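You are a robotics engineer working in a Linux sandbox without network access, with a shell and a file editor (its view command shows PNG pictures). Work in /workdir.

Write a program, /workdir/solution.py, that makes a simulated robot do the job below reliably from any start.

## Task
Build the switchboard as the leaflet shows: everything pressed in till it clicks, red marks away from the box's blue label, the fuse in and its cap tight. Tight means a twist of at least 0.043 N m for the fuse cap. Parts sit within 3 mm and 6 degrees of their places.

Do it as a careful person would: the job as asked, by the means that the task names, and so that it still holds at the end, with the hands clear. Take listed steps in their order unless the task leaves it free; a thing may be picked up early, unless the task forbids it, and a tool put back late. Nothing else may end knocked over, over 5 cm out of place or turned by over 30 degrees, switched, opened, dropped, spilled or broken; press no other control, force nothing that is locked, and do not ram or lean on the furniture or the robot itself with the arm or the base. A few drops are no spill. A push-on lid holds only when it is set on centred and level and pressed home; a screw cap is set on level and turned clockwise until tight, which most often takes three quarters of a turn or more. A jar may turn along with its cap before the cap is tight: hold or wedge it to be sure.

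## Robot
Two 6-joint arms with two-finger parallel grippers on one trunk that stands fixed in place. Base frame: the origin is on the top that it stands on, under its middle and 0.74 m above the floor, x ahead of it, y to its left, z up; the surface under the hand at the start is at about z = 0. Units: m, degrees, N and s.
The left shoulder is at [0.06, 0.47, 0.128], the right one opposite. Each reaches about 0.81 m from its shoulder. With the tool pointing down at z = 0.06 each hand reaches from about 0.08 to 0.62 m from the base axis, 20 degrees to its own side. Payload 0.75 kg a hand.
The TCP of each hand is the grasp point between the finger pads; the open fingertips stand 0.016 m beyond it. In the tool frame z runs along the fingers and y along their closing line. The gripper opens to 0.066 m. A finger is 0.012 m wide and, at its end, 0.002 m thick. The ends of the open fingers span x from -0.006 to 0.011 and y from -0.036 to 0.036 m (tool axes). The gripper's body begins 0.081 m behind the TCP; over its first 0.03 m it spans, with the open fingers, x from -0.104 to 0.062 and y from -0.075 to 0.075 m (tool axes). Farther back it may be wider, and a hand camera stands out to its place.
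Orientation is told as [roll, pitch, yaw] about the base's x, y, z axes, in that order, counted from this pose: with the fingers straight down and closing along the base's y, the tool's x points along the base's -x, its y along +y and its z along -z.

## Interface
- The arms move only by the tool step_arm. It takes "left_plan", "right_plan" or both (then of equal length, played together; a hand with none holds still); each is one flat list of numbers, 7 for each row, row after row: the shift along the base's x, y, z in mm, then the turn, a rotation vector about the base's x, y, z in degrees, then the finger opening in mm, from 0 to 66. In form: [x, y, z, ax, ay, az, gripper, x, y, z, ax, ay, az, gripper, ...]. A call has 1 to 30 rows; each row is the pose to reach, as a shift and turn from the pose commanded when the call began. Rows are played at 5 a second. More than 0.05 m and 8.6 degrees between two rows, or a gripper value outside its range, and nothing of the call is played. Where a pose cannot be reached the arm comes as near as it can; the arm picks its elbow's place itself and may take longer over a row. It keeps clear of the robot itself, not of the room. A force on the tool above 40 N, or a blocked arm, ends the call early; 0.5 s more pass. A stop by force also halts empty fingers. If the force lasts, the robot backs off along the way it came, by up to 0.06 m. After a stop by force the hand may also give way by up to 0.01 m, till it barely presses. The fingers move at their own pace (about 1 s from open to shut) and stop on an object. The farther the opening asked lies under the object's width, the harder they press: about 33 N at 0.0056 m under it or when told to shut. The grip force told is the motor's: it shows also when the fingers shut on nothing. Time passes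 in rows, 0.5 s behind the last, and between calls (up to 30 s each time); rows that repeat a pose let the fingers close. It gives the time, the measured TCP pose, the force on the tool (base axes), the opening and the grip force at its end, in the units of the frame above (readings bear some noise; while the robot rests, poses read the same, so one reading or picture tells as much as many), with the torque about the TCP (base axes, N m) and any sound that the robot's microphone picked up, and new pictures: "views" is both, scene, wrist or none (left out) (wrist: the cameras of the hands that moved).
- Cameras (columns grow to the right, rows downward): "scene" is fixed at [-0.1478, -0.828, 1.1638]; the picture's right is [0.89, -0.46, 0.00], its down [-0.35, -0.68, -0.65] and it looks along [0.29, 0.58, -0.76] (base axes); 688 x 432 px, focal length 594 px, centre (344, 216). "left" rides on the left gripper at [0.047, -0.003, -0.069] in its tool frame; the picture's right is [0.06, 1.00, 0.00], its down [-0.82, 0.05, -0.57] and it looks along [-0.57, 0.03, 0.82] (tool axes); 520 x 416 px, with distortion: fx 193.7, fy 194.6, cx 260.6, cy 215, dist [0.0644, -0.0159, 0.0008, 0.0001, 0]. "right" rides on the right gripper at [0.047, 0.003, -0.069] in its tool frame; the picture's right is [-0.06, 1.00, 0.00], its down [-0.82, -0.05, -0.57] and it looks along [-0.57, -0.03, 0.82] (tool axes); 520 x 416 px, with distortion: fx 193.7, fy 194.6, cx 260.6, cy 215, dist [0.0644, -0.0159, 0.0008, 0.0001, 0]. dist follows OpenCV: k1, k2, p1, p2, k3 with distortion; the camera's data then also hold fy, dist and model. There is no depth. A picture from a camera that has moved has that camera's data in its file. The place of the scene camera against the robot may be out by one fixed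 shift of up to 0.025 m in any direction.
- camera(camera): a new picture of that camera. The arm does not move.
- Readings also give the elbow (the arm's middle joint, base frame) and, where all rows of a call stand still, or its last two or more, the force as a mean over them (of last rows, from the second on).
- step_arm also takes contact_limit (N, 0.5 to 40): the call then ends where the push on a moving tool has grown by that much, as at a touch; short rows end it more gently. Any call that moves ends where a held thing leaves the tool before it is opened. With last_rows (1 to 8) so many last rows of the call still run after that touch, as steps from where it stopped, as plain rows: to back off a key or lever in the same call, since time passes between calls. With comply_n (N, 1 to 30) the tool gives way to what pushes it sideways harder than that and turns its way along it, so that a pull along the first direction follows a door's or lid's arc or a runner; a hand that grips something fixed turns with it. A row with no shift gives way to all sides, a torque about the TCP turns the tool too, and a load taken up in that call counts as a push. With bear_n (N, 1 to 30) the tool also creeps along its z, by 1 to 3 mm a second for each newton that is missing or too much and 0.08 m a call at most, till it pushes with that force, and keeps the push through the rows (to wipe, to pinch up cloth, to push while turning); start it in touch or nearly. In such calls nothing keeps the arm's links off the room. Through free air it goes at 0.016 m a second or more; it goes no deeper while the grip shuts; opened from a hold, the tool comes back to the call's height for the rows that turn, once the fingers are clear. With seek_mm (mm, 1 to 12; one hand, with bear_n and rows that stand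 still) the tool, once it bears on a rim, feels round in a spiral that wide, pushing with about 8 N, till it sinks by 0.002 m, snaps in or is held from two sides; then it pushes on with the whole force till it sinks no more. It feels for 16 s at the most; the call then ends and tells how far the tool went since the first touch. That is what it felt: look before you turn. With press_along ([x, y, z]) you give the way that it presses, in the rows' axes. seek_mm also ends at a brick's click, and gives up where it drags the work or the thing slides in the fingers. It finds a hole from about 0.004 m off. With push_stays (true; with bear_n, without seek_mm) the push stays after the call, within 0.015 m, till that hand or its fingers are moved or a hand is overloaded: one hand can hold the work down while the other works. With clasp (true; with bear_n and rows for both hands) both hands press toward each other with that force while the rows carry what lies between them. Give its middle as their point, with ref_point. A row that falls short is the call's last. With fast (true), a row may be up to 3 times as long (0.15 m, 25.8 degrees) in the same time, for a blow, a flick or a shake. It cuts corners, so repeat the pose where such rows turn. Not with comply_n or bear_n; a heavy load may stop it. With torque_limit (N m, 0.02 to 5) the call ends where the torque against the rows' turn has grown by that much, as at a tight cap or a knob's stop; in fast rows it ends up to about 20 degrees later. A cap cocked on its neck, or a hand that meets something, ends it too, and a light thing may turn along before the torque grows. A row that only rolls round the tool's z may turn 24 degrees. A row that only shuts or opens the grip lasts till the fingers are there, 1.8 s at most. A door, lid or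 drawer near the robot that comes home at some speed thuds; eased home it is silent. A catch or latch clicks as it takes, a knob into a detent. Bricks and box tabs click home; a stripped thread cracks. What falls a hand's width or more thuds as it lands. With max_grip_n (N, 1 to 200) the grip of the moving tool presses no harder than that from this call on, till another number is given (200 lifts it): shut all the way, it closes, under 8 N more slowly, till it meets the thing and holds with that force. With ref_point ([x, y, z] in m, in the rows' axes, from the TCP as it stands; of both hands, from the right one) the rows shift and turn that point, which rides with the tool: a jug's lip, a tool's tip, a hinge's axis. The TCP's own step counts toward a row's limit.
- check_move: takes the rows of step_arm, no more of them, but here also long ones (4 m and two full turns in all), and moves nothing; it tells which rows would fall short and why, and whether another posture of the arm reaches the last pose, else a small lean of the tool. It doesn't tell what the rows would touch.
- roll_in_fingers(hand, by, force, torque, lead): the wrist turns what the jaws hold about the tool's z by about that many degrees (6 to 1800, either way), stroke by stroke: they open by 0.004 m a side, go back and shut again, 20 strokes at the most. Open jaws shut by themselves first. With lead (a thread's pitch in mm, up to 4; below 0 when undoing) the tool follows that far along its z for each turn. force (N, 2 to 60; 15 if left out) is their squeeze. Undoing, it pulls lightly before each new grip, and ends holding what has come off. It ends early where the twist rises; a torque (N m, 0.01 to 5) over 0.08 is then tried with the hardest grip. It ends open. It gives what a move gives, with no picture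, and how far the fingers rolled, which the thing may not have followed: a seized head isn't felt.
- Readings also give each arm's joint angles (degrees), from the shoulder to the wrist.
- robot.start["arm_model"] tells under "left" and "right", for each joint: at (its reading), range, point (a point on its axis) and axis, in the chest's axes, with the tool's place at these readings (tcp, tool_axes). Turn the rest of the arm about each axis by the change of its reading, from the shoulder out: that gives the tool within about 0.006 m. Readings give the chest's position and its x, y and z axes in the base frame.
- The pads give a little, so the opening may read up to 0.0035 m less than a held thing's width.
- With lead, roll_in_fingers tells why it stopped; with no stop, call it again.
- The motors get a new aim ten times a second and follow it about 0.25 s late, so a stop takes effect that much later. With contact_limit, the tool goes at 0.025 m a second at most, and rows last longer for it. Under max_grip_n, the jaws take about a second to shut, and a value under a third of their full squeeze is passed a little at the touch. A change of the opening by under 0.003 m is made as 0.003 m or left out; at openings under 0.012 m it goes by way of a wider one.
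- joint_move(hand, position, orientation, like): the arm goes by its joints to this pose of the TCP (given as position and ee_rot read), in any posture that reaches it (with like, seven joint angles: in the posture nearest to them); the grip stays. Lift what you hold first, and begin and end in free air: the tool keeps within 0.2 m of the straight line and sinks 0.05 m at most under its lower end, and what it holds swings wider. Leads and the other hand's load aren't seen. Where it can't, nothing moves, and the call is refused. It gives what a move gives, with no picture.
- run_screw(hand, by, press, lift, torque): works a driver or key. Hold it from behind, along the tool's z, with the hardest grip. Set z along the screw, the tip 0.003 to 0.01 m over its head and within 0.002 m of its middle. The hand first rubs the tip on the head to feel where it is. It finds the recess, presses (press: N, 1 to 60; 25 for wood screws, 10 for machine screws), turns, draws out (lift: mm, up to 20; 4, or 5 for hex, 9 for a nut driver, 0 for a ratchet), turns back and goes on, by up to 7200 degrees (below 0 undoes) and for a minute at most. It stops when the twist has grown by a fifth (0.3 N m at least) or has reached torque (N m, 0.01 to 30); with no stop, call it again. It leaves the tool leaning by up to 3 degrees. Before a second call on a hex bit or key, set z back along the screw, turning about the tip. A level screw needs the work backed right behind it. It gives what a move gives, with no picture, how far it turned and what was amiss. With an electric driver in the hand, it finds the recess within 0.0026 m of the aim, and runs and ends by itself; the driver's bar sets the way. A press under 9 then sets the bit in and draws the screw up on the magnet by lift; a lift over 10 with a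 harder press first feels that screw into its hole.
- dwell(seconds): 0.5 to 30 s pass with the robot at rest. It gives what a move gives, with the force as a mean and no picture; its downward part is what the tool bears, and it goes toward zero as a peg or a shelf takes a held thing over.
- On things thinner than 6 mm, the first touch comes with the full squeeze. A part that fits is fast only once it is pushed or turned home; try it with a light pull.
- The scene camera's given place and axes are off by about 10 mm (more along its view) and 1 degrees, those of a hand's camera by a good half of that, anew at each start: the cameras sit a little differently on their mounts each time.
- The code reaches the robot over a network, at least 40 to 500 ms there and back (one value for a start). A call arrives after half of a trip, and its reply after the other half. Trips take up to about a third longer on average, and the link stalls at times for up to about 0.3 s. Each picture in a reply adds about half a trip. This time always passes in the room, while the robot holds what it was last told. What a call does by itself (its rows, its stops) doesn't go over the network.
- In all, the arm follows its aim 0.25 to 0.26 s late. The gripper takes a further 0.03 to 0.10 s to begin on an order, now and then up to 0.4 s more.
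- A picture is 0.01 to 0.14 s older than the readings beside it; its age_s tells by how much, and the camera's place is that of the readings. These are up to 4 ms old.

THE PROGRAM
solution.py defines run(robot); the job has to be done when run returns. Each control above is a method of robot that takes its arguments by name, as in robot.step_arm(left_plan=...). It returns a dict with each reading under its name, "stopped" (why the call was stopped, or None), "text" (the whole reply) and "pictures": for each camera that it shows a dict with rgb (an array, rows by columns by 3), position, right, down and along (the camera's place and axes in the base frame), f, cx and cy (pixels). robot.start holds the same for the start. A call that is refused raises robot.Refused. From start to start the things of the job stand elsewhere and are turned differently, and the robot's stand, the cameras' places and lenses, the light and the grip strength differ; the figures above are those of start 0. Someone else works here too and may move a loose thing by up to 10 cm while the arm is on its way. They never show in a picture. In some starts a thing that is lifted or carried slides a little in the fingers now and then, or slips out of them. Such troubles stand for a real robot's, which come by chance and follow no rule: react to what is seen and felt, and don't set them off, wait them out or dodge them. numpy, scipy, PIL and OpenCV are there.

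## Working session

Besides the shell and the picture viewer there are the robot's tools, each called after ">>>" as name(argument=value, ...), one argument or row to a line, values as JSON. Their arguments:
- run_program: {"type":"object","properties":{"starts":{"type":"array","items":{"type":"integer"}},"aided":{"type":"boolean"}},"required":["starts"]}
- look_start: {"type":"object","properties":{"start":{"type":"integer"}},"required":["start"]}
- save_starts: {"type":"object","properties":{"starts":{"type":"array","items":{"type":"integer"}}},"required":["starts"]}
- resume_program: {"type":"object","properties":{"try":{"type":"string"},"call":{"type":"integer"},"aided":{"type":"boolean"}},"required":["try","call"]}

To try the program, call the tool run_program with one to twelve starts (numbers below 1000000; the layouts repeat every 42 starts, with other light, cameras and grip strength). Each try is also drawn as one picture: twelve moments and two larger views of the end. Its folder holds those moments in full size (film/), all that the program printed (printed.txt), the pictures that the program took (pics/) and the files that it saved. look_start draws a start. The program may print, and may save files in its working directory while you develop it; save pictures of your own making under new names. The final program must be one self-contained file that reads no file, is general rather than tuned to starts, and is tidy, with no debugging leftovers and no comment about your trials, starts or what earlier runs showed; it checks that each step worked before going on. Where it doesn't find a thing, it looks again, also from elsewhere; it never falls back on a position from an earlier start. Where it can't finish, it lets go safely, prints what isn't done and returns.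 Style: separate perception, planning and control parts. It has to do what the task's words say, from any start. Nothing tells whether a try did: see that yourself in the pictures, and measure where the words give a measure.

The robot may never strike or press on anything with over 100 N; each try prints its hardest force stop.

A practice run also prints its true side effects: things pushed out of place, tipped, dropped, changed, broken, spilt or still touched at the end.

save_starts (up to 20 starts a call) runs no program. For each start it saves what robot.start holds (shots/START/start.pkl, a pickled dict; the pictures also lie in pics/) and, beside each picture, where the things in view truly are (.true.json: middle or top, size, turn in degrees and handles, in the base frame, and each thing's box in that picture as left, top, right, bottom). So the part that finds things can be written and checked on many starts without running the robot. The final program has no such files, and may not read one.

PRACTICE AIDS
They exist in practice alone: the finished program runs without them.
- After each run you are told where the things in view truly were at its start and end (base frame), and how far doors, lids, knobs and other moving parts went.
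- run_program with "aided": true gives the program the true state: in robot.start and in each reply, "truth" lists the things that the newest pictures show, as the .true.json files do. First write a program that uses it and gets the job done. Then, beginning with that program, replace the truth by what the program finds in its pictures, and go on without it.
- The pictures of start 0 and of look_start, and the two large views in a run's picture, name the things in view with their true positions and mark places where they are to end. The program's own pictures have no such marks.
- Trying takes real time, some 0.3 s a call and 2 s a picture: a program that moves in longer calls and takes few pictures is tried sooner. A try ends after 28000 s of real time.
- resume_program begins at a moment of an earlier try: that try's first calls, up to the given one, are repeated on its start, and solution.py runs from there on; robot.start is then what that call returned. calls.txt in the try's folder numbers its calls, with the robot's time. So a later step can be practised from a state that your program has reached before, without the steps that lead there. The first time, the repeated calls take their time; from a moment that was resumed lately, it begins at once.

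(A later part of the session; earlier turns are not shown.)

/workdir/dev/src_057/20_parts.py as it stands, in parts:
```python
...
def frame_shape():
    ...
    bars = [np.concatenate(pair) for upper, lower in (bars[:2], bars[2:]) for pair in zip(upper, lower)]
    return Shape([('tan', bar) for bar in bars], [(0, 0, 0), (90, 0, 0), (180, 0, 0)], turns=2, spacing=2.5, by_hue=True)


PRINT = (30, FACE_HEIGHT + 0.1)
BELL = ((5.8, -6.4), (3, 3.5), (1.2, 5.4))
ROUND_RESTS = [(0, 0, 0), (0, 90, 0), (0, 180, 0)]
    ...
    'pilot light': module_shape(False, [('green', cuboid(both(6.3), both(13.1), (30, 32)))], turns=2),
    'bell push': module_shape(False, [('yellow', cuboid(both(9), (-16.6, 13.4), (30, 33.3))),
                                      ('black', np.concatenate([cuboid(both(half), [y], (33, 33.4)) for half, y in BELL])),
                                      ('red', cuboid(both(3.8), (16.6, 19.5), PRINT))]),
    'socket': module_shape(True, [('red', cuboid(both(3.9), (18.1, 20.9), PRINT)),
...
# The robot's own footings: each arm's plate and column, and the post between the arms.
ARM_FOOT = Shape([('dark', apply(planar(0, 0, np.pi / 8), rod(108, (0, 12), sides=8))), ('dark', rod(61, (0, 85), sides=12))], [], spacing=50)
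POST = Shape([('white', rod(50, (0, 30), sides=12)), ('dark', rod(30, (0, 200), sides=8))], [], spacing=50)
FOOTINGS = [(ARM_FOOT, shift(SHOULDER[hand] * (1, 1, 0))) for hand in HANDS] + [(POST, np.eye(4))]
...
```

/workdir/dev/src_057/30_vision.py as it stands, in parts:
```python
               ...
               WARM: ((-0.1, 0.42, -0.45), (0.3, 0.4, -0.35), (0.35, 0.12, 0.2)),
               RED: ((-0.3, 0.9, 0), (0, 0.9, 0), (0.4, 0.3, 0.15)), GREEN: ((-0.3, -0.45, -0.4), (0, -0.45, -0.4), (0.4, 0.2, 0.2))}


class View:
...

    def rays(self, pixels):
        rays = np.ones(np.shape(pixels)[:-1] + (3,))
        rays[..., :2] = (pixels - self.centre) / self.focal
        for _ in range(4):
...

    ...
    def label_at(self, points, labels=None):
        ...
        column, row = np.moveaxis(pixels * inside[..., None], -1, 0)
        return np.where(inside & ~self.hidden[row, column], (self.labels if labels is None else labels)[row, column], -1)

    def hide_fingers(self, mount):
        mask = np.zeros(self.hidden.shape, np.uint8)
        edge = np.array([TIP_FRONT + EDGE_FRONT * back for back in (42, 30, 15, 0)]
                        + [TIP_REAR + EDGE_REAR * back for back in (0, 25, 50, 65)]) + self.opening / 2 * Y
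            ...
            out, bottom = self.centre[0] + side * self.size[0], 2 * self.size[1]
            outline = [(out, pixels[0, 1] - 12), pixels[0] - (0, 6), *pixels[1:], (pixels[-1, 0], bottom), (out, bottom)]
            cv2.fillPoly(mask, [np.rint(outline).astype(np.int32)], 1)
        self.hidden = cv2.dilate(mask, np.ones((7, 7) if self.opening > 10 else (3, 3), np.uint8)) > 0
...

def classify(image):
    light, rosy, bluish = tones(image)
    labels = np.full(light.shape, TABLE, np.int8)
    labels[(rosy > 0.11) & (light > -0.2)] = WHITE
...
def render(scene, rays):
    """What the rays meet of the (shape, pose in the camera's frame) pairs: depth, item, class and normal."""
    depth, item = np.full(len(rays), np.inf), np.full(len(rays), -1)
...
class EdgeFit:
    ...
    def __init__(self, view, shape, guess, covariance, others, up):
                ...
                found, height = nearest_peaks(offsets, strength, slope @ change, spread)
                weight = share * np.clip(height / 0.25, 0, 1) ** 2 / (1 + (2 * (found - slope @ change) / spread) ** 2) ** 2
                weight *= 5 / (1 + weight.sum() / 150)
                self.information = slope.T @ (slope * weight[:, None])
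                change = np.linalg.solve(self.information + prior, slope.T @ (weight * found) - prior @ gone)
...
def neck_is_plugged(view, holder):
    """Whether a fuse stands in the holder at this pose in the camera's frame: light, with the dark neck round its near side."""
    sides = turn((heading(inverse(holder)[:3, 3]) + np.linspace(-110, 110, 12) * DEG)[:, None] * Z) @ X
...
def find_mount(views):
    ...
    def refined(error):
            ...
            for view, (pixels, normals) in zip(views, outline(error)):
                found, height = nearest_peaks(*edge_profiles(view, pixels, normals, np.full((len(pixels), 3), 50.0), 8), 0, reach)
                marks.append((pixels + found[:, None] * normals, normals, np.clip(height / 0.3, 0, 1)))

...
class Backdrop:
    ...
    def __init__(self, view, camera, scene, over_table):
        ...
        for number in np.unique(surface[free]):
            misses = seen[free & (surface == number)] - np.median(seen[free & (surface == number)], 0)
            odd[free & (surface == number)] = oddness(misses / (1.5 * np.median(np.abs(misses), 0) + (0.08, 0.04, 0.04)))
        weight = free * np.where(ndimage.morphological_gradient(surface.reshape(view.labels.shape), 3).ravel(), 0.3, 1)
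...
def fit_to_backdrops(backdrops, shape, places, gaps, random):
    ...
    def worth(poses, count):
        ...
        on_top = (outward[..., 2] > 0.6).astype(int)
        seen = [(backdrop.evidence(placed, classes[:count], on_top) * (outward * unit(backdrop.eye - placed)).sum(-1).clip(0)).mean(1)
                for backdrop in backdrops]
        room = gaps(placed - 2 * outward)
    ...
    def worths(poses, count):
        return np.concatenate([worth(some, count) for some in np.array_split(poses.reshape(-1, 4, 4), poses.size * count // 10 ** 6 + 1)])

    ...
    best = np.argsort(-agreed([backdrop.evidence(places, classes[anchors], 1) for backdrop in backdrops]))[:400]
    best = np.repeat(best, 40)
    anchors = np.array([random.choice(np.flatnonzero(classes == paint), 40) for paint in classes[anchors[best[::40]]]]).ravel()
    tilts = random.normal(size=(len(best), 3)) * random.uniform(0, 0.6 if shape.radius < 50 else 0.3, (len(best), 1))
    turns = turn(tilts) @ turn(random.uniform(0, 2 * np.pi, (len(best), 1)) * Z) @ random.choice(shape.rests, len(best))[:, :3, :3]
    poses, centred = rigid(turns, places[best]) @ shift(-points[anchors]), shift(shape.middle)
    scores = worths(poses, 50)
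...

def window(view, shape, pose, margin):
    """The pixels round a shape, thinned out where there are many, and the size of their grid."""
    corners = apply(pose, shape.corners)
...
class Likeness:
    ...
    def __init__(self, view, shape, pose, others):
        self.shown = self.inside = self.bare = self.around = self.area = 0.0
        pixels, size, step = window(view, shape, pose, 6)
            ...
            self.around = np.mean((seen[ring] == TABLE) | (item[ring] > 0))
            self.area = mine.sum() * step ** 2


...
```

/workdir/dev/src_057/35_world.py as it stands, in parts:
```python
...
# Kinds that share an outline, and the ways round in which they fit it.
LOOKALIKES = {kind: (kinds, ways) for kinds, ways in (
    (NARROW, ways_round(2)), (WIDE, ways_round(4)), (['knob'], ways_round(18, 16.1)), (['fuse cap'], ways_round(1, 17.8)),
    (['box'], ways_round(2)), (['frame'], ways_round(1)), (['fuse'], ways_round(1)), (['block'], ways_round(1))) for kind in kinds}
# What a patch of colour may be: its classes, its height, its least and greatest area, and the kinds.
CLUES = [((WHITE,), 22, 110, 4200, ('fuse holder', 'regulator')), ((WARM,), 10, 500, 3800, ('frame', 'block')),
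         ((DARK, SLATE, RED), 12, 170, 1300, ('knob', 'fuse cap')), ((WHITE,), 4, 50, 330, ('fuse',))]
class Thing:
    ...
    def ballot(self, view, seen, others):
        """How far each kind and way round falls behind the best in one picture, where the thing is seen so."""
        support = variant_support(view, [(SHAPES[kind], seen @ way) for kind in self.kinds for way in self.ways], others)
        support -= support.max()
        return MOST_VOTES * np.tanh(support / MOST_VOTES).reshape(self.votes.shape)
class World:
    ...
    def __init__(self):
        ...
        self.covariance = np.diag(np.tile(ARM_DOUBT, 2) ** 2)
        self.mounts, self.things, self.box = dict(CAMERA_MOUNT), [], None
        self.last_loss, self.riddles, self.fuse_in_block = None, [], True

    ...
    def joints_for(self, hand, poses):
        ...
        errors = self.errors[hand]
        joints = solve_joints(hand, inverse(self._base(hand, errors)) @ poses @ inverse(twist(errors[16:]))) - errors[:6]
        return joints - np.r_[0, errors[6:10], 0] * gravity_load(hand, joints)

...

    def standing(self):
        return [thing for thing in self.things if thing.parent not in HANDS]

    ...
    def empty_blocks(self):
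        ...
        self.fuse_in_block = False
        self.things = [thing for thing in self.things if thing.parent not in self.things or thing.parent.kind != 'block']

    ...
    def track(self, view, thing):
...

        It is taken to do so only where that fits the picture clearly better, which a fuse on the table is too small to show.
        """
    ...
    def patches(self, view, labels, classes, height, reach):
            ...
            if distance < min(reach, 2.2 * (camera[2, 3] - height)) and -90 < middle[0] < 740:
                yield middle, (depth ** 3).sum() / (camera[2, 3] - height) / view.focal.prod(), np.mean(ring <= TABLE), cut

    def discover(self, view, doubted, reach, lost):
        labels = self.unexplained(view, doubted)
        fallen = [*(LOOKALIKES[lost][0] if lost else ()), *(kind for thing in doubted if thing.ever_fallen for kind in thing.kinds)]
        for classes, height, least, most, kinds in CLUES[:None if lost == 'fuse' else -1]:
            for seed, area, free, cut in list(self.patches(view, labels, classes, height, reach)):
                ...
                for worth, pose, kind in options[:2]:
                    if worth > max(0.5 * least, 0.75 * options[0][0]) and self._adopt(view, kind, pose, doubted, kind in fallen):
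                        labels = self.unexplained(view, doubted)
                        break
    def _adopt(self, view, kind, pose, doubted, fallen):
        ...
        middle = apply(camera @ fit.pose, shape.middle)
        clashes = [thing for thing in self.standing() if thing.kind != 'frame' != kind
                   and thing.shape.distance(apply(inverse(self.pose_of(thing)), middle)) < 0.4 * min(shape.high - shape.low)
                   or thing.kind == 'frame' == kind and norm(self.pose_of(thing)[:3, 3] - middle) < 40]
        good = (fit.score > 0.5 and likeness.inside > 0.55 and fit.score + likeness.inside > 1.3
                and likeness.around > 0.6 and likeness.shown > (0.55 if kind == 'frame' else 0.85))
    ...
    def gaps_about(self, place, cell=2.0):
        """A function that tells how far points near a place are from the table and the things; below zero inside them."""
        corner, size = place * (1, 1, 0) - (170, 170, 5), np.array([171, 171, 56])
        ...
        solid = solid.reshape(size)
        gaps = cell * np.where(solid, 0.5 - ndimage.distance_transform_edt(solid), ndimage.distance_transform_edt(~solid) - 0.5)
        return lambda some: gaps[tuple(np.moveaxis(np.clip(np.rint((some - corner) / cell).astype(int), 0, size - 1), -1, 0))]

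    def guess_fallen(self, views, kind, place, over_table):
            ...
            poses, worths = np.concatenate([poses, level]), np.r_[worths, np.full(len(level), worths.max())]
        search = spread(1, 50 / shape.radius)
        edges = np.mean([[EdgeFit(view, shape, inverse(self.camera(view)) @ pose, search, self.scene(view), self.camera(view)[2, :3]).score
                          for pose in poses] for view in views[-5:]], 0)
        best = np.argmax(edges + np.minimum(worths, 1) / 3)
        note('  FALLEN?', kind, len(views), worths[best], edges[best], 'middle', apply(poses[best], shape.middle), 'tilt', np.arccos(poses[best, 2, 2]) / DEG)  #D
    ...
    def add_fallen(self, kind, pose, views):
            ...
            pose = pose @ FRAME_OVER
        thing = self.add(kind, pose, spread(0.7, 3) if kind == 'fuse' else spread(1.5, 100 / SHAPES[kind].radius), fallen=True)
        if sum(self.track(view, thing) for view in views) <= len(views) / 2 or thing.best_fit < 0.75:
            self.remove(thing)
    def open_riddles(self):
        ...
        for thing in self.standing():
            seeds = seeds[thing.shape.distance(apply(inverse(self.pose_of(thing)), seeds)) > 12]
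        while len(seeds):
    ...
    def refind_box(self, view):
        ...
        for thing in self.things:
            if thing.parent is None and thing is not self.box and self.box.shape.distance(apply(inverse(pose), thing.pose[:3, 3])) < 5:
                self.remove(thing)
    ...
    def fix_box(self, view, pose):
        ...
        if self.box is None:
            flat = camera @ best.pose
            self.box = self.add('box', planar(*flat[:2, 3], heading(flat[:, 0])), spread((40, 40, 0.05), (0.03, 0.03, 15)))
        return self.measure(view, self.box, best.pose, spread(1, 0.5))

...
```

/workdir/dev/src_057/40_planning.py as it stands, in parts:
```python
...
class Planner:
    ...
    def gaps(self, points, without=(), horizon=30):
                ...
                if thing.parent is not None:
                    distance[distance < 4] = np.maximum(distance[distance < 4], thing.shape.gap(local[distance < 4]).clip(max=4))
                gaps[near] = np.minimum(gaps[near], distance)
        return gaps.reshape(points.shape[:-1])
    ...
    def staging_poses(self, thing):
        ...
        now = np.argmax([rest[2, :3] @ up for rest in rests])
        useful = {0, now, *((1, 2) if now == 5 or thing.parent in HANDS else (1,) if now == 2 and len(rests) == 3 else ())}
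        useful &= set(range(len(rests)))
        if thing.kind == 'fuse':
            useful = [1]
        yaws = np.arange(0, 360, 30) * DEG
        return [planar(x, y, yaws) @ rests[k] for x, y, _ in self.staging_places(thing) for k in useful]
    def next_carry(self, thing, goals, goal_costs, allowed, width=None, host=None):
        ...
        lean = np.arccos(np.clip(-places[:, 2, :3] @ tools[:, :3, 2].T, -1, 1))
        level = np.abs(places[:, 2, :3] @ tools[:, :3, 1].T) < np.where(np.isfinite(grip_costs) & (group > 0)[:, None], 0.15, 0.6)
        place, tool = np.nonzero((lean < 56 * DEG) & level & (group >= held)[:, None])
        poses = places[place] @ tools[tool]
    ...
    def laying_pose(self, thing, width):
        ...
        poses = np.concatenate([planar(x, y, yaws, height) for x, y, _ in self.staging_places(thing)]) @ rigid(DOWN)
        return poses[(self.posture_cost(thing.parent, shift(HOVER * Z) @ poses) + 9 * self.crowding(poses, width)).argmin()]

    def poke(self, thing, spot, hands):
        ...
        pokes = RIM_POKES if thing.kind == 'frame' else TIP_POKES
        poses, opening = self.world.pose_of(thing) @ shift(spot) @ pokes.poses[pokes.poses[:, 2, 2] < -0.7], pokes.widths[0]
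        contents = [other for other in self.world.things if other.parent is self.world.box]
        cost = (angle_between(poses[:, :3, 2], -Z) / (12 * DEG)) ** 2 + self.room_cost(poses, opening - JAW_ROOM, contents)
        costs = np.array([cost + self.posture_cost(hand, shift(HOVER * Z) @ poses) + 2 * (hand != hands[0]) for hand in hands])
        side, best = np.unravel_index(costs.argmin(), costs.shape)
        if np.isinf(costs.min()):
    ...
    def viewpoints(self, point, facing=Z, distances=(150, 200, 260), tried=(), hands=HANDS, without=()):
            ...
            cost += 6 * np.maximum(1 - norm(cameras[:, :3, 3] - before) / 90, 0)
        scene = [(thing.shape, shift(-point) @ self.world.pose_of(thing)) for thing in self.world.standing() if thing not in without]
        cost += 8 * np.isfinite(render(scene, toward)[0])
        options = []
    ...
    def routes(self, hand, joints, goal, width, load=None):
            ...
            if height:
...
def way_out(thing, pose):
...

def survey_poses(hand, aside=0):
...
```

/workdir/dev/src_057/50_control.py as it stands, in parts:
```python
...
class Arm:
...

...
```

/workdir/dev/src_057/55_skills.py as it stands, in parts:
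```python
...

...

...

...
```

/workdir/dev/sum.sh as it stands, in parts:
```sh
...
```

```bash
cd /workdir; cat dev/ed.py; dev/e <<'E'
sub(P,"""    return Shape([('tan', bar) for bar in bars], [(0, 0, 0), (90, 0, 0), (180, 0, 0)], turns=2, spacing=2.5, by_hue=True)""",
"""    rests = [(0, 0, 0), (90, 0, 0), (180, 0, 0)]
    return Shape([('tan', bar) for bar in bars], rests, turns=2, spacing=2.5, by_hue=True)""")
sub(P,"BELL = ((5.8, -6.4), (3, 3.5), (1.2, 5.4))","BELL = np.concatenate([cuboid(both(half), [y], (33, 33.4)) for half, y in ((5.8, -6.4), (3, 3.5), (1.2, 5.4))])")
sub(P,"""(30, 33.3))),
                                      ('black', np.concatenate([cuboid(both(half), [y], (33, 33.4)) for half, y in BELL])),
""","""(30, 33.3))), ('black', BELL),
""")
sub(P,"""sides=8))), ('dark', rod(61, (0, 85), sides=12))], [], spacing=50)""","""sides=8))),
                  ('dark', rod(61, (0, 85), sides=12))], [], spacing=50)""")

sub(V,"(0.4, 0.3, 0.15)), GREEN:","(0.4, 0.3, 0.15)),\n               GREEN:")
sub(V,"""        return np.where(inside & ~self.hidden[row, column], (self.labels if labels is None else labels)[row, column], -1)""",
"""        labels = self.labels if labels is None else labels
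        return np.where(inside & ~self.hidden[row, column], labels[row, column], -1)""")
sub(V,"""*pixels[1:], (pixels[-1, 0], bottom), (out, bottom)]""","""*pixels[1:],
                       (pixels[-1, 0], bottom), (out, bottom)]""")
sub(V,"""                weight = share * np.clip(height / 0.25, 0, 1) ** 2 / (1 + (2 * (found - slope @ change) / spread) ** 2) ** 2
""","""                weight = share * np.clip(height / 0.25, 0, 1) ** 2
                weight /= (1 + (2 * (found - slope @ change) / spread) ** 2) ** 2
""")
sub(V,'''"""Whether a fuse stands in the holder at this pose in the camera's frame: light, with the dark neck round its near side."""''',
'''"""Whether a fuse stands in a holder that has this pose in the camera's frame.

    Its end then shows light, with the dark neck round its near side.
    """''')
sub(V,"""                found, height = nearest_peaks(*edge_profiles(view, pixels, normals, np.full((len(pixels), 3), 50.0), 8), 0, reach)
""","""                profiles = edge_profiles(view, pixels, normals, np.full((len(pixels), 3), 50.0), 8)
                found, height = nearest_peaks(*profiles, 0, reach)
""")
sub(V,"""            misses = seen[free & (surface == number)] - np.median(seen[free & (surface == number)], 0)
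            odd[free & (surface == number)] = oddness(""","""            members = free & (surface == number)
            misses = seen[members] - np.median(seen[members], 0)
            odd[members] = oddness(""")
sub(V,"""        seen = [(backdrop.evidence(placed, classes[:count], on_top) * (outward * unit(backdrop.eye - placed)).sum(-1).clip(0)).mean(1)
                for backdrop in backdrops]""","""        seen = [(backdrop.evidence(placed, classes[:count], on_top)
                 * (outward * unit(backdrop.eye - placed)).sum(-1).clip(0)).mean(1) for backdrop in backdrops]""")
sub(V,"""        return np.concatenate([worth(some, count) for some in np.array_split(poses.reshape(-1, 4, 4), poses.size * count // 10 ** 6 + 1)])""",
"""        batches = np.array_split(poses.reshape(-1, 4, 4), poses.size * count // 10 ** 6 + 1)
        return np.concatenate([worth(batch, count) for batch in batches])""")
sub(V,"""    best = np.repeat(best, 40)
    anchors = np.array([random.choice(np.flatnonzero(classes == paint), 40) for paint in classes[anchors[best[::40]]]]).ravel()
""","""    anchors = np.concatenate([random.choice(np.flatnonzero(classes == paint), 40) for paint in classes[anchors[best]]])
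    best = np.repeat(best, 40)
""")
sub(V,"""    turns = turn(tilts) @ turn(random.uniform(0, 2 * np.pi, (len(best), 1)) * Z) @ random.choice(shape.rests, len(best))[:, :3, :3]
""","""    spins = turn(random.uniform(0, 2 * np.pi, (len(best), 1)) * Z)
    turns = turn(tilts) @ spins @ random.choice(shape.rests, len(best))[:, :3, :3]
""")
sub(V,"self.around = self.area = 0.0","self.around = 0.0")
sub(V,"            self.area = mine.sum() * step ** 2\n","")
sub(V,'''def window(view, shape, pose, margin):
    """The pixels round a shape, thinned out where there are many, and the size of their grid."""''','''def window(view, shape, pose, margin):
    """The pixels round a shape, thinned out where there are many, with their grid's size and step."""''')
sub(V,'depth, item, class and normal."""','depth, item, class, colour, normal."""')
sub(V,'def classify(image):\n','def classify(image):\n    """Each pixel\'s class."""\n')
sub(V,'    def rays(self, pixels):\n','    def rays(self, pixels):\n        """The lines of sight through pixels, each with a depth of 1."""\n')
sub(V,'    def hide_fingers(self, mount):\n','    def hide_fingers(self, mount):\n        """Marks the pixels that the hand\'s own fingers cover."""\n')

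between(W,"LOOKALIKES = {","# What a patch","""LOOKALIKES = {kind: (kinds, ways) for kinds, ways in (
    (NARROW, ways_round(2)), (WIDE, ways_round(4)), (['knob'], ways_round(18, 16.1)),
    (['fuse cap'], ways_round(1, 17.8)), (['box'], ways_round(2)), (['frame'], ways_round(1)),
    (['fuse'], ways_round(1)), (['block'], ways_round(1))) for kind in kinds}
""")
sub(W,"""        support = variant_support(view, [(SHAPES[kind], seen @ way) for kind in self.kinds for way in self.ways], others)
""","""        variants = [(SHAPES[kind], seen @ way) for kind in self.kinds for way in self.ways]
        support = variant_support(view, variants, others)
""")
sub(W,"""        joints = solve_joints(hand, inverse(self._base(hand, errors)) @ poses @ inverse(twist(errors[16:]))) - errors[:6]
""","""        nominal = inverse(self._base(hand, errors)) @ poses @ inverse(twist(errors[16:]))
        joints = solve_joints(hand, nominal) - errors[:6]
""")
sub(W,"""self.things if thing.parent not in self.things or thing.parent.kind != 'block']""","""self.things
                       if thing.parent not in self.things or thing.parent.kind != 'block']""")
sub(W,"It is taken to do so only where that fits the picture clearly better, which a fuse on the table is too small to show.",
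"It is taken to do so only where that fits clearly better, which a fuse on the table is too small to show.")
sub(W,"""                yield middle, (depth ** 3).sum() / (camera[2, 3] - height) / view.focal.prod(), np.mean(ring <= TABLE), cut""",
"""                size = (depth ** 3).sum() / (camera[2, 3] - height) / view.focal.prod()
                yield middle, size, np.mean(ring <= TABLE), cut""")
sub(W,"""    def discover(self, view, doubted, reach, lost):
""","""    def discover(self, view, doubted, reach, lost):
        \"\"\"Tries the parts' shapes on the patches that no known thing explains, and notes where these lie.\"\"\"
""")
sub(W,"""        fallen = [*(LOOKALIKES[lost][0] if lost else ()), *(kind for thing in doubted if thing.ever_fallen for kind in thing.kinds)]
""","""        fallen = [kind for thing in doubted if thing.ever_fallen for kind in thing.kinds]
        fallen += LOOKALIKES[lost][0] if lost else ()
""")
sub(W,"""                    if worth > max(0.5 * least, 0.75 * options[0][0]) and self._adopt(view, kind, pose, doubted, kind in fallen):
""","""                    promising = worth > max(0.5 * least, 0.75 * options[0][0])
                    if promising and self._adopt(view, kind, pose, doubted, kind in fallen):
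""")
sub(W,"""        clashes = [thing for thing in self.standing() if thing.kind != 'frame' != kind
                   and thing.shape.distance(apply(inverse(self.pose_of(thing)), middle)) < 0.4 * min(shape.high - shape.low)
                   or thing.kind == 'frame' == kind and norm(self.pose_of(thing)[:3, 3] - middle) < 40]
""","""        clashes = [thing for thing in self.standing()
                   if thing.kind != 'frame' != kind and self.distance(thing, middle) < 0.4 * min(shape.high - shape.low)
                   or thing.kind == 'frame' == kind and norm(self.pose_of(thing)[:3, 3] - middle) < 40]
""")
sub(W,"""    def standing(self):
""","""    def distance(self, thing, points):
        \"\"\"How far points are from the bounding box of a thing that isn't held.\"\"\"
        return thing.shape.distance(apply(inverse(self.pose_of(thing)), points))

    def standing(self):
""")
sub(W,"seeds = seeds[thing.shape.distance(apply(inverse(self.pose_of(thing)), seeds)) > 12]","seeds = seeds[self.distance(thing, seeds) > 12]")
sub(W,"self.box.shape.distance(apply(inverse(pose), thing.pose[:3, 3])) < 5","self.distance(self.box, thing.pose[:3, 3]) < 5")
sub(W,'"""A function that tells how far points near a place are from the table and the things; below zero inside them."""',
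'"""A function that tells how far points near a place are from the table and the things; below zero inside."""')
sub(W,"""        gaps = cell * np.where(solid, 0.5 - ndimage.distance_transform_edt(solid), ndimage.distance_transform_edt(~solid) - 0.5)
        return lambda some: gaps[tuple(np.moveaxis(np.clip(np.rint((some - corner) / cell).astype(int), 0, size - 1), -1, 0))]
""","""        inward, outward = ndimage.distance_transform_edt(solid), ndimage.distance_transform_edt(~solid)
        gaps = cell * np.where(solid, 0.5 - inward, outward - 0.5)

        def gaps_at(some):
            cells = np.clip(np.rint((some - corner) / cell).astype(int), 0, size - 1)
            return gaps[tuple(np.moveaxis(cells, -1, 0))]
        return gaps_at
""")
sub(W,"""        search = spread(1, 50 / shape.radius)
        edges = np.mean([[EdgeFit(view, shape, inverse(self.camera(view)) @ pose, search, self.scene(view), self.camera(view)[2, :3]).score
                          for pose in poses] for view in views[-5:]], 0)
""","""        search, edges = spread(1, 50 / shape.radius), 0
        for view in views[-5:]:
            camera, others = self.camera(view), self.scene(view)
            fits = [EdgeFit(view, shape, inverse(camera) @ pose, search, others, camera[2, :3]) for pose in poses]
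            edges += np.array([fit.score for fit in fits]) / len(views[-5:])
""")
sub(W,"""        thing = self.add(kind, pose, spread(0.7, 3) if kind == 'fuse' else spread(1.5, 100 / SHAPES[kind].radius), fallen=True)
""","""        doubt = spread(0.7, 3) if kind == 'fuse' else spread(1.5, 100 / SHAPES[kind].radius)
        thing = self.add(kind, pose, doubt, fallen=True)
""")
sub(W,"""            flat = camera @ best.pose
            self.box = self.add('box', planar(*flat[:2, 3], heading(flat[:, 0])), spread((40, 40, 0.05), (0.03, 0.03, 15)))
""","""            seen = camera @ best.pose
            flat = planar(*seen[:2, 3], heading(seen[:, 0]))
            self.box = self.add('box', flat, spread((40, 40, 0.05), (0.03, 0.03, 15)))
""")

sub(L,"""                    distance[distance < 4] = np.maximum(distance[distance < 4], thing.shape.gap(local[distance < 4]).clip(max=4))
""","""                    close = distance < 4
                    distance[close] = np.maximum(distance[close], thing.shape.gap(local[close]).clip(max=4))
""")
sub(L,"""        useful = {0, now, *((1, 2) if now == 5 or thing.parent in HANDS else (1,) if now == 2 and len(rests) == 3 else ())}
        useful &= set(range(len(rests)))
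        if thing.kind == 'fuse':
            useful = [1]
""","""        useful = {0, now}
        if thing.kind == 'fuse':
            useful = {1}
        elif now == len(rests) - 1 or thing.parent in HANDS:
            useful |= {1, 2}
""")
sub(L,"""        level = np.abs(places[:, 2, :3] @ tools[:, :3, 1].T) < np.where(np.isfinite(grip_costs) & (group > 0)[:, None], 0.15, 0.6)
""","""        cant = np.abs(places[:, 2, :3] @ tools[:, :3, 1].T)
        level = cant < np.where(np.isfinite(grip_costs) & (group > 0)[:, None], 0.15, 0.6)
""")
sub(L,"""        return poses[(self.posture_cost(thing.parent, shift(HOVER * Z) @ poses) + 9 * self.crowding(poses, width)).argmin()]
""","""        cost = self.posture_cost(thing.parent, shift(HOVER * Z) @ poses) + 9 * self.crowding(poses, width)
        return poses[cost.argmin()]
""")
sub(L,"""        poses, opening = self.world.pose_of(thing) @ shift(spot) @ pokes.poses[pokes.poses[:, 2, 2] < -0.7], pokes.widths[0]
        contents = [other for other in self.world.things if other.parent is self.world.box]
        cost = (angle_between(poses[:, :3, 2], -Z) / (12 * DEG)) ** 2 + self.room_cost(poses, opening - JAW_ROOM, contents)
        costs = np.array([cost + self.posture_cost(hand, shift(HOVER * Z) @ poses) + 2 * (hand != hands[0]) for hand in hands])
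""","""        poses = self.world.pose_of(thing) @ shift(spot) @ pokes.poses[pokes.poses[:, 2, 2] < -0.7]
        opening, contents = pokes.widths[0], [other for other in self.world.things if other.parent is self.world.box]
        cost = (angle_between(poses[:, :3, 2], -Z) / (12 * DEG)) ** 2
        cost += self.room_cost(poses, opening - JAW_ROOM, contents)
        costs = np.array([cost + self.posture_cost(hand, shift(HOVER * Z) @ poses) + 2 * (hand != hands[0])
                          for hand in hands])
""")
sub(L,"@ self.world.pose_of(thing)) for thing in self.world.standing() if thing not in without]","@ self.world.pose_of(thing))\n                 for thing in self.world.standing() if thing not in without]")
sub(L,"height, reach))) for pose in (start, goal)]","height, reach)))\n                                for pose in (start, goal)]")
sub(L,'"""The way by which a hand at this pose leaves a part: upward, but along the fingers where they reach into a frame."""','"""How a hand at this pose leaves a part: upward, but along the fingers where they reach into a frame."""')
between(L,"def survey_poses(",None,'''def survey_poses(hand, aside=0):
    """Poses from which a hand's camera sees its share of the table. The left hand leaves out the outermost ones."""
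    outer = hand == 'right'
    for reach, height, lean, azimuths in ((200, 270, -20, (-25, 35, 95)[not outer:]),
                                          (300, 270, 0, (85, 50, 15, -20)[:3 + outer]),
                                          (410, 250, 0, (-25, 5, 40, 75)[not outer:]),
                                          (470, 240, 20, (62, 40, 17, -5)[:3 + outer])):
        for azimuth in azimuths:
            yield radial_pose(hand, azimuth + aside, reach, height, lean)
''')

sub(C,"""            self.band = np.clip(self.band + 0.07 * np.clip(short * ways[-1], -1.5 * DEG, 1.5 * DEG) * (0.3, 1, 1, 0, 0, 0),
                                0.7 * FRICTION_BAND, 1.5 * FRICTION_BAND)
""","""            lesson = 0.07 * np.clip(short * ways[-1], -1.5 * DEG, 1.5 * DEG) * (0.3, 1, 1, 0, 0, 0)
            self.band = np.clip(self.band + lesson, 0.7 * FRICTION_BAND, 1.5 * FRICTION_BAND)
""")

sub(S,"""    def lower(self, hand, pose, limit=6.0, step=3.0):""","""    def way_down(self, hand, pose):
        \"\"\"Which way each of the joints that lift the hand turns as it sinks to a pose.\"\"\"
        above, there = self.world.joints_for(hand, np.array([shift(Z) @ pose, pose]))
        return np.sign(there - above) * (0, 1, 1, 0, 1, 0)

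    def lower(self, hand, pose, limit=6.0, step=3.0):""")
sub(S,"""        arm, height = self.arms[hand], self.where(hand)[2, 3] - pose[2, 3]
        way = np.sign(self.world.joints_for(hand, pose) - self.world.joints_for(hand, shift(Z) @ pose)) * (0, 1, 1, 0, 1, 0)
""","""        arm, way, height = self.arms[hand], self.way_down(hand, pose), self.where(hand)[2, 3] - pose[2, 3]
""")
sub(S,"""        way = np.sign(self.world.joints_for(hand, pose) - self.world.joints_for(hand, shift(Z) @ pose)) * (0, 1, 1, 0, 1, 0)
        push = np.zeros(3)
""","""        way, push = self.way_down(hand, pose), np.zeros(3)
""")
sub(S,"""            if other == hand and norm(pose[:3, 3] - failed[:3, 3]) < 15 and norm(untwist(inverse(failed) @ pose)[3:]) < 12 * DEG:
""","""            gap = untwist(inverse(failed) @ pose)
            if other == hand and norm(gap[:3]) < 15 and norm(gap[3:]) < 12 * DEG:
""")
sub(S,"""        return self.clears_body(hand, [*joint_steps(self.arms[hand].joints, descent[0]), *descent], min(width + JAW_ROOM, OPEN))
""","""        path = [*joint_steps(self.arms[hand].joints, descent[0]), *descent]
        return self.clears_body(hand, path, min(width + JAW_ROOM, OPEN))
""")
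sub(S,"""        self.world.lose(thing if thing.parent in (None, self.world.box) else thing.parent, self.world.pose_of(thing)[:3, 3])
""","""        whole = thing if thing.parent in (None, self.world.box) else thing.parent
        self.world.lose(whole, self.world.pose_of(thing)[:3, 3])
""")
sub(S,"""        self.world.put(thing, shift((pose - carry.target)[:3, 3] * (1, 1, 0)) @ carry.target, spread((2.5, 2.5, 0.25), (0.4, 0.4, 4)))
""","""        rest = shift((pose - carry.target)[:3, 3] * (1, 1, 0)) @ carry.target
        self.world.put(thing, rest, spread((2.5, 2.5, 0.25), (0.4, 0.4, 4)))
""")
sub(S,"""                self.bear(hand, self.hand_for(host, goal @ shift(self.misfit(host, goal)[:3] * (1, 1, 0))), forces[2:], 1)
""","""                below = goal @ shift(self.misfit(host, goal)[:3] * (1, 1, 0))
                self.bear(hand, self.hand_for(host, below), forces[2:], 1)
""")
sub(S,"""        if hand != self.busy or norm((self.where(hand) - pose)[:, 2]) > 0.1 or norm((self.where(hand) - pose)[:, 0]) > 0.1:
""","""        gap = self.where(hand) - pose
        if hand != self.busy or max(norm(gap[:, 0]), norm(gap[:, 2])) > 0.1:
""")
sub(S,"""            pose = self.world.guess_fallen(near, kind, place, self.planner.relief.over_table) if len(tried) > 1 else None
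            if pose is None:
""","""            if len(tried) < 2:
                return False
            pose = self.world.guess_fallen(near, kind, place, self.planner.relief.over_table)
            if pose is None:
""")
sub(S,'"""Looks where something was lost, on the box, at what is unexplained, and all over the table, till found() holds."""',
'"""Looks till found() holds: where something was lost, on the box, at what is unexplained, and all over."""')
sub(S,"""        if world.last_loss is not None and search_round(world.last_loss, distances=(160, 190) if kind == 'fuse' else (240, 290)):
""","""        distances = (160, 190) if kind == 'fuse' else (240, 290)
        if world.last_loss is not None and search_round(world.last_loss, distances=distances):
""")
sub(S,"""            before = self.misfit(host, pose)
            view = self.look_at_box(hand)
""","""            before = self.misfit(host, pose)  #D
            self.look_at_box(hand)
""")
sub(S,", self.load.seen_in is view)  #D",")  #D")
sub(J,"""                seen = self.settle(part, seat, 1.5) or self.settle(part, shift(5 * Z) @ seat, 4)
                note('  pushed', part.kind, seen, self.clicked()""","""                if not self.settle(part, seat, 1.5):
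                    self.settle(part, shift(5 * Z) @ seat, 4)
                note('  pushed', part.kind, self.clicked()""")
E
for f in src/*.py; do awk -v f=$(basename $f) 'length>120 && $0 !~ /#D$/ {print f":"NR": "$0}' $f; done; python dev/build.py
```

```text
def sub(f,a,b,n=1):
    f='/workdir/src/'+{'G':'10_geometry','P':'20_parts','V':'30_vision','W':'35_world','L':'40_planning','C':'50_control','S':'55_skills','J':'60_job'}[f]+'.py'
    t=open(f).read(); assert t.count(a)>=1,(f,a); open(f,'w').write(t.replace(a,b) if n==0 else t.replace(a,b,n))
def between(f,a,b,new):
    f='/workdir/src/'+{'G':'10_geometry','P':'20_parts','V':'30_vision','W':'35_world','L':'40_planning','C':'50_control','S':'55_skills','J':'60_job'}[f]+'.py'
    t=open(f).read(); i=t.index(a); j=t.index(b,i) if b else len(t); open(f,'w').write(t[:i]+new+t[j:])
G,P,V,W,L,C,S,J='GPVWLCSJ'
2823 lines
```

```bash
cd /workdir; ls shots | wc -l; ls shots/5 shots/5/pics; python - <<'E'
import json
d=json.load(open('/workdir/shots/5/pics/000_scene.true.json'))
print(json.dumps(d)[:2500])
E
```

```text
45
shots/5:
pics
start.pkl

shots/5/pics:
000_left.json
000_left.png
000_left.true.json
000_right.json
000_right.png
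000_right.true.json
000_scene.json
000_scene.png
000_scene.true.json
{"time_s": 0.0, "things": [{"name": "switchboard box", "centre": [0.353, 0.07, 0.02], "size": [0.176, 0.156, 0.04], "yaw": 175.0, "tilt": 0, "foot_top_z": [0.0, 0.04], "box": [321, 150, 399, 223]}, {"name": "cartridge fuse", "centre": [0.347, -0.294, 0.021], "size": [0.006, 0.006, 0.032], "yaw": -79.0, "tilt": 0, "foot_top_z": [0.005, 0.037]}, {"name": "switch module", "centre": [0.291, 0.268, 0.011], "size": [0.022, 0.045, 0.035], "yaw": 0.0, "tilt": 85, "foot_top_z": [-0.002, 0.023], "box": [295, 147, 312, 164]}, {"name": "socket module", "centre": [0.056, -0.309, 0.016], "size": [0.044, 0.045, 0.031], "yaw": 53.0, "tilt": 0, "foot_top_z": [0.0, 0.031], "box": [354, 344, 375, 367]}, {"name": "switch module", "centre": [0.065, 0.314, 0.011], "size": [0.022, 0.045, 0.035], "yaw": 156.0, "tilt": 85, "foot_top_z": [-0.002, 0.023], "box": [220, 172, 234, 190]}, {"name": "socket module", "centre": [0.159, -0.228, 0.016], "size": [0.044, 0.045, 0.031], "yaw": -155.0, "tilt": 0, "foot_top_z": [0.0, 0.031], "box": [365, 291, 390, 317]}, {"name": "fuse holder module", "centre": [0.311, 0.393, 0.011], "size": [0.022, 0.045, 0.035], "yaw": -130.0, "tilt": 85, "foot_top_z": [-0.002, 0.023], "box": [277, 120, 293, 133]}, {"name": "pilot light module", "centre": [0.117, 0.041, 0.01], "size": [0.022, 0.045, 0.032], "yaw": 153.0, "tilt": 85, "foot_top_z": [-0.002, 0.023], "box": [291, 228, 306, 248]}, {"name": "switch module", "centre": [0.175, 0.126, 0.011], "size": [0.022, 0.045, 0.035], "yaw": -63.0, "tilt": 85, "foot_top_z": [-0.002, 0.023], "box": [289, 196, 307, 215]}, {"name": "bell push module", "centre": [0.374, 0.405, 0.01], "size": [0.022, 0.045, 0.033], "yaw": 5.0, "tilt": 85, "foot_top_z": [-0.002, 0.023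], "box": [292, 108, 308, 123]}, {"name": "fan regulator module", "centre": [0.253, -0.184, 0.021], "size": [0.044, 0.045, 0.041], "yaw": -44.0, "tilt": 0, "foot_top_z": [0.0, 0.041], "box": [386, 259, 404, 281]}, {"name": "regulator knob", "centre": [0.215, -0.009, 0.008], "size": [0.025, 0.025, 0.016], "yaw": -176.0, "tilt": 0, "foot_top_z": [0.0, 0.017], "box": [336, 227, 345, 238]}, {"name": "fuse cap", "centre": [0.232, -0.057, 0.009], "size": [0.019, 0.019, 0.018], "yaw": 136.0, "tilt": 0, "foot_top_z": [0.0, 0.018], "box": [353, 237, 360, 247]}, {"name": "cover frame", "centre": [0.435, 0.261, 0.004], "size": [0.148, 0.059, 0.008], "yaw": 66.0, "tilt": 0, "foot_top_z": [0.0, 0.008], "box": [330, 116, 360, 156]}, {"name": "cover frame", "centre": [0.408
```

>>> run_program(
  starts=[382],
)

```text
start 382: the program ran to its end; ended at 2603 s after 1174 calls; force stops 0; side effects: none; picture: runs/058_start382/film.png
truly, at the start (base frame, m): switchboard box middle [0.298, 0.117, 0.02], turned 8.0 degrees; cartridge fuse middle [0.257, -0.254, 0.021], turned -80.0 degrees; switch module middle [0.271, 0.313, 0.011], turned -151.0 degrees; socket module middle [0.093, 0.052, 0.016], turned -34.0 degrees; switch module middle [0.254, -0.089, 0.011], turned 108.0 degrees; socket module middle [0.232, -0.418, 0.016], turned -120.0 degrees; fuse holder module middle [0.079, -0.072, 0.011], turned -83.0 degrees; pilot light module middle [0.147, 0.372, 0.01], turned -102.0 degrees; switch module middle [0.0, 0.266, 0.011], turned 39.0 degrees; bell push module middle [0.204, 0.272, 0.01], turned -98.0 degrees; fan regulator module middle [0.176, -0.196, 0.021], turned 65.0 degrees; regulator knob middle [-0.01, -0.259, 0.008], turned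 126.0 degrees; fuse cap middle [0.405, -0.166, 0.009], turned 101.0 degrees; cover frame middle [0.428, 0.315, 0.004], turned -93.0 degrees; cover frame middle [0.389, -0.353, 0.004], turned -114.0 degrees; switchboard leaflet middle [0.563, -0.019, 0.133], turned -90.0 degrees
truly, at the end (base frame, m): switchboard box middle [0.296, 0.118, 0.02], turned 9.0 degrees; switch module middle [0.301, 0.159, 0.035], turned 9.0 degrees; socket module middle [0.268, 0.153, 0.034], turned 9.0 degrees; switch module middle [0.234, 0.148, 0.035], turned 8.0 degrees; socket module middle [0.334, 0.164, 0.034], turned 9.0 degrees; fuse holder module middle [0.246, 0.071, 0.036], turned 9.0 degrees; pilot light module middle [0.268, 0.075, 0.034], turned 9.0 degrees; switch module middle [0.291, 0.079, 0.035], turned 9.0 degrees; bell push module middle [0.313, 0.082, 0.035], turned 9.0 degrees; fan regulator module middle [0.346, 0.087, 0.039], turned 9.0 degrees; regulator knob middle [0.346, 0.087, 0.058], turned 10.0 degrees; fuse cap middle [0.246, 0.071, 0.058], turned -109.0 degrees; cover frame middle [0.302, 0.08, 0.044], turned 9.0 degrees; cover frame middle [0.29, 0.157, 0.044], turned 9.0 degrees; lamp oil bowl middle [0.28, 0.515, 0.012], turned -90.0 degrees; lamp finial middle [0.3, 0.625, 0.024], turned -90.0 degrees
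```

```bash
cd /workdir; python - <<'E'
import json,cv2,numpy as np
ims=[]
for s in range(42):
    try: d=json.load(open(f'shots/{s}/pics/000_scene.true.json'))
    except Exception as e: continue
    b=[t['box'] for t in d['things'] if 'leaflet' in t['name'] and 'box' in t]
    if not b: continue
    b=b[0]; im=cv2.imread(f'shots/{s}/pics/000_scene.png')[max(b[1],0):b[3],max(b[0],0):b[2]]
    ims.append(cv2.resize(im,(220,220),interpolation=cv2.INTER_CUBIC))
print(len(ims))
while len(ims)%7: ims.append(ims[0]*0)
cv2.imwrite('m1.png',np.vstack([np.hstack(ims[i:i+7]) for i in range(0,len(ims),7)]))
E
dev/sum.sh 058 | grep "==\|TROUBLE\|cpu"; ls runs/058_start382/pics | head -50 | tr '\n' ' '
```

```text
14
== runs/058_start382
[463 p103] TROUBLE the hand could not get down to the pilot light
[1174 p223] cpu 117.24
000_left.json 000_left.png 000_right.json 000_right.png 000_scene.json 000_scene.png 002_left.json 002_left.png 005_left.json 005_left.png 007_left.json 007_left.png 013_right.json 013_right.png 016_right.json 016_right.png 018_right.json 018_right.png 027_right.json 027_right.png 032_right.json 032_right.png 036_right.json 036_right.png 039_right.json 039_right.png 043_right.json 043_right.png 046_right.json 046_right.png 049_right.json 049_right.png 052_right.json 052_right.png 055_right.json 055_right.png 058_right.json 058_right.png 062_right.json 062_right.png 065_right.json 065_right.png 068_right.json 068_right.png 071_right.json 071_right.png 073_right.json 073_right.png 080_left.json 080_left.png 
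```

View /workdir/m1.png

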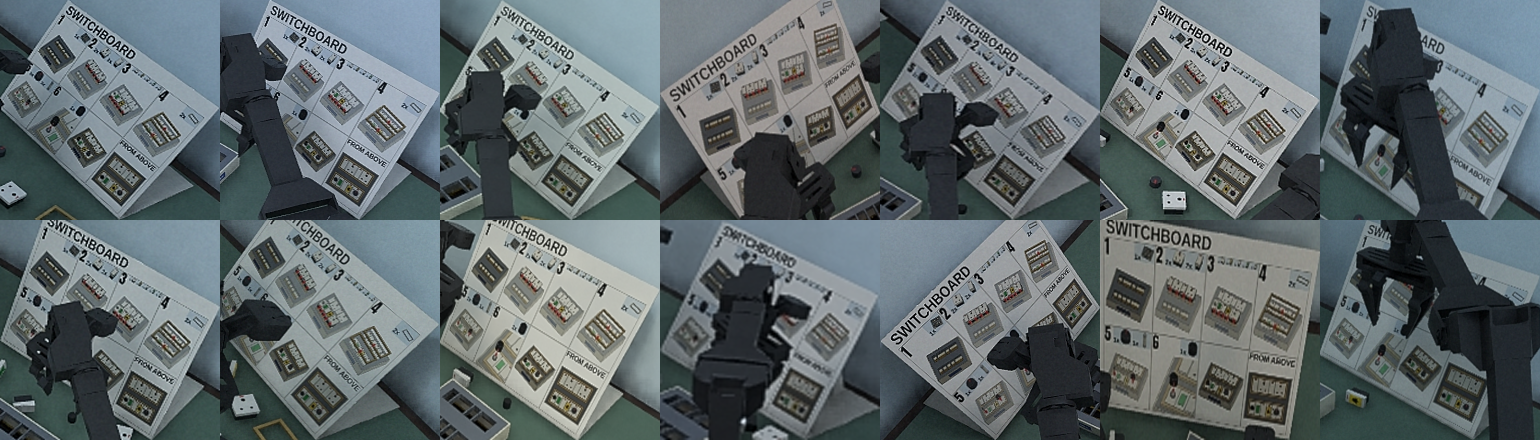

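```bash
cd /workdir; dev/n 058_start382 440 475 170 | tail -12; cat > dev/t81.py <<'E'
import cv2,numpy as np,glob,json
sift=cv2.SIFT_create(3000,contrastThreshold=0.02)
best=None
for s in range(42):
    try: d=json.load(open(f'shots/{s}/pics/000_scene.true.json'))
    except Exception: continue
    b=[t['box'] for t in d['things'] if 'leaflet' in t['name'] and 'box' in t]
    if b: print(s,b[0],end='; ')
E
python dev/t81.py
```

```text
[442 p100]   pushed fuse holder True [-0.01 -0.18 -0.12 -0.06 -0.02 -0.03]
[442 p100]   SEATED 4 fuse holder True [-0.01 -0.18 -0.12 -0.06 -0.02 -0.03]
[442 p100] CHECKPOINT 9 call 442
[447 p101]   inspect pilot light 149.87 inf
[456 p101]   plan pilot light 30.81 [('l', 0, 15, 2.3), ('l', 11, 15, 1.3), ('l', 11, 32, 0.5), ('l', 18, 52, 1.5), ('l', 18, 0, 0.0), ('l', 1, 0, 0.4)] 30 19
[460 p102]   take pilot light 16 True [-0.03  0.01 -0.07 -0.01 -0.02 -0.01]
[462 p103]   take pilot light 0 True [-0.04  0.02 -0.07  0.01 -0.01 -0.  ]
[463 p103] stop left left hand out of reach, approached as far as the arm can: row 1 (row 1: the arm would meet the robot's body; short by 0.003 m and 0.0 degrees)
[463 p103] TROUBLE the hand could not get down to the pilot light
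[473 p103]   plan pilot light 33.18 [('l', 0, 30, 2.9), ('l', 25, 30, 3.1), ('l', 25, 32, 0.5), ('l', 18, 52, 1.5), ('l', 18, 0, 0.0), ('l', 1, 0, 0.4)] 30 25
2 [401, 56, 581, 263]; 4 [349, 17, 565, 237]; 5 [367, 30, 530, 212]; 6 [94, 0, 313, 188]; 7 [363, 63, 492, 219]; 14 [366, 1, 551, 203]; 15 [374, 13, 624, 213]; 16 [324, 0, 496, 173]; 17 [404, 0, 623, 249]; 18 [384, 0, 587, 178]; 21 [345, 133, 445, 239]; 33 [50, 0, 289, 251]; 35 [283, 0, 478, 133]; 40 [353, 41, 597, 259]; 
```

```bash
cd /workdir; dev/pp 058_start382 68 71 65 62
```

```text
(no output)
```

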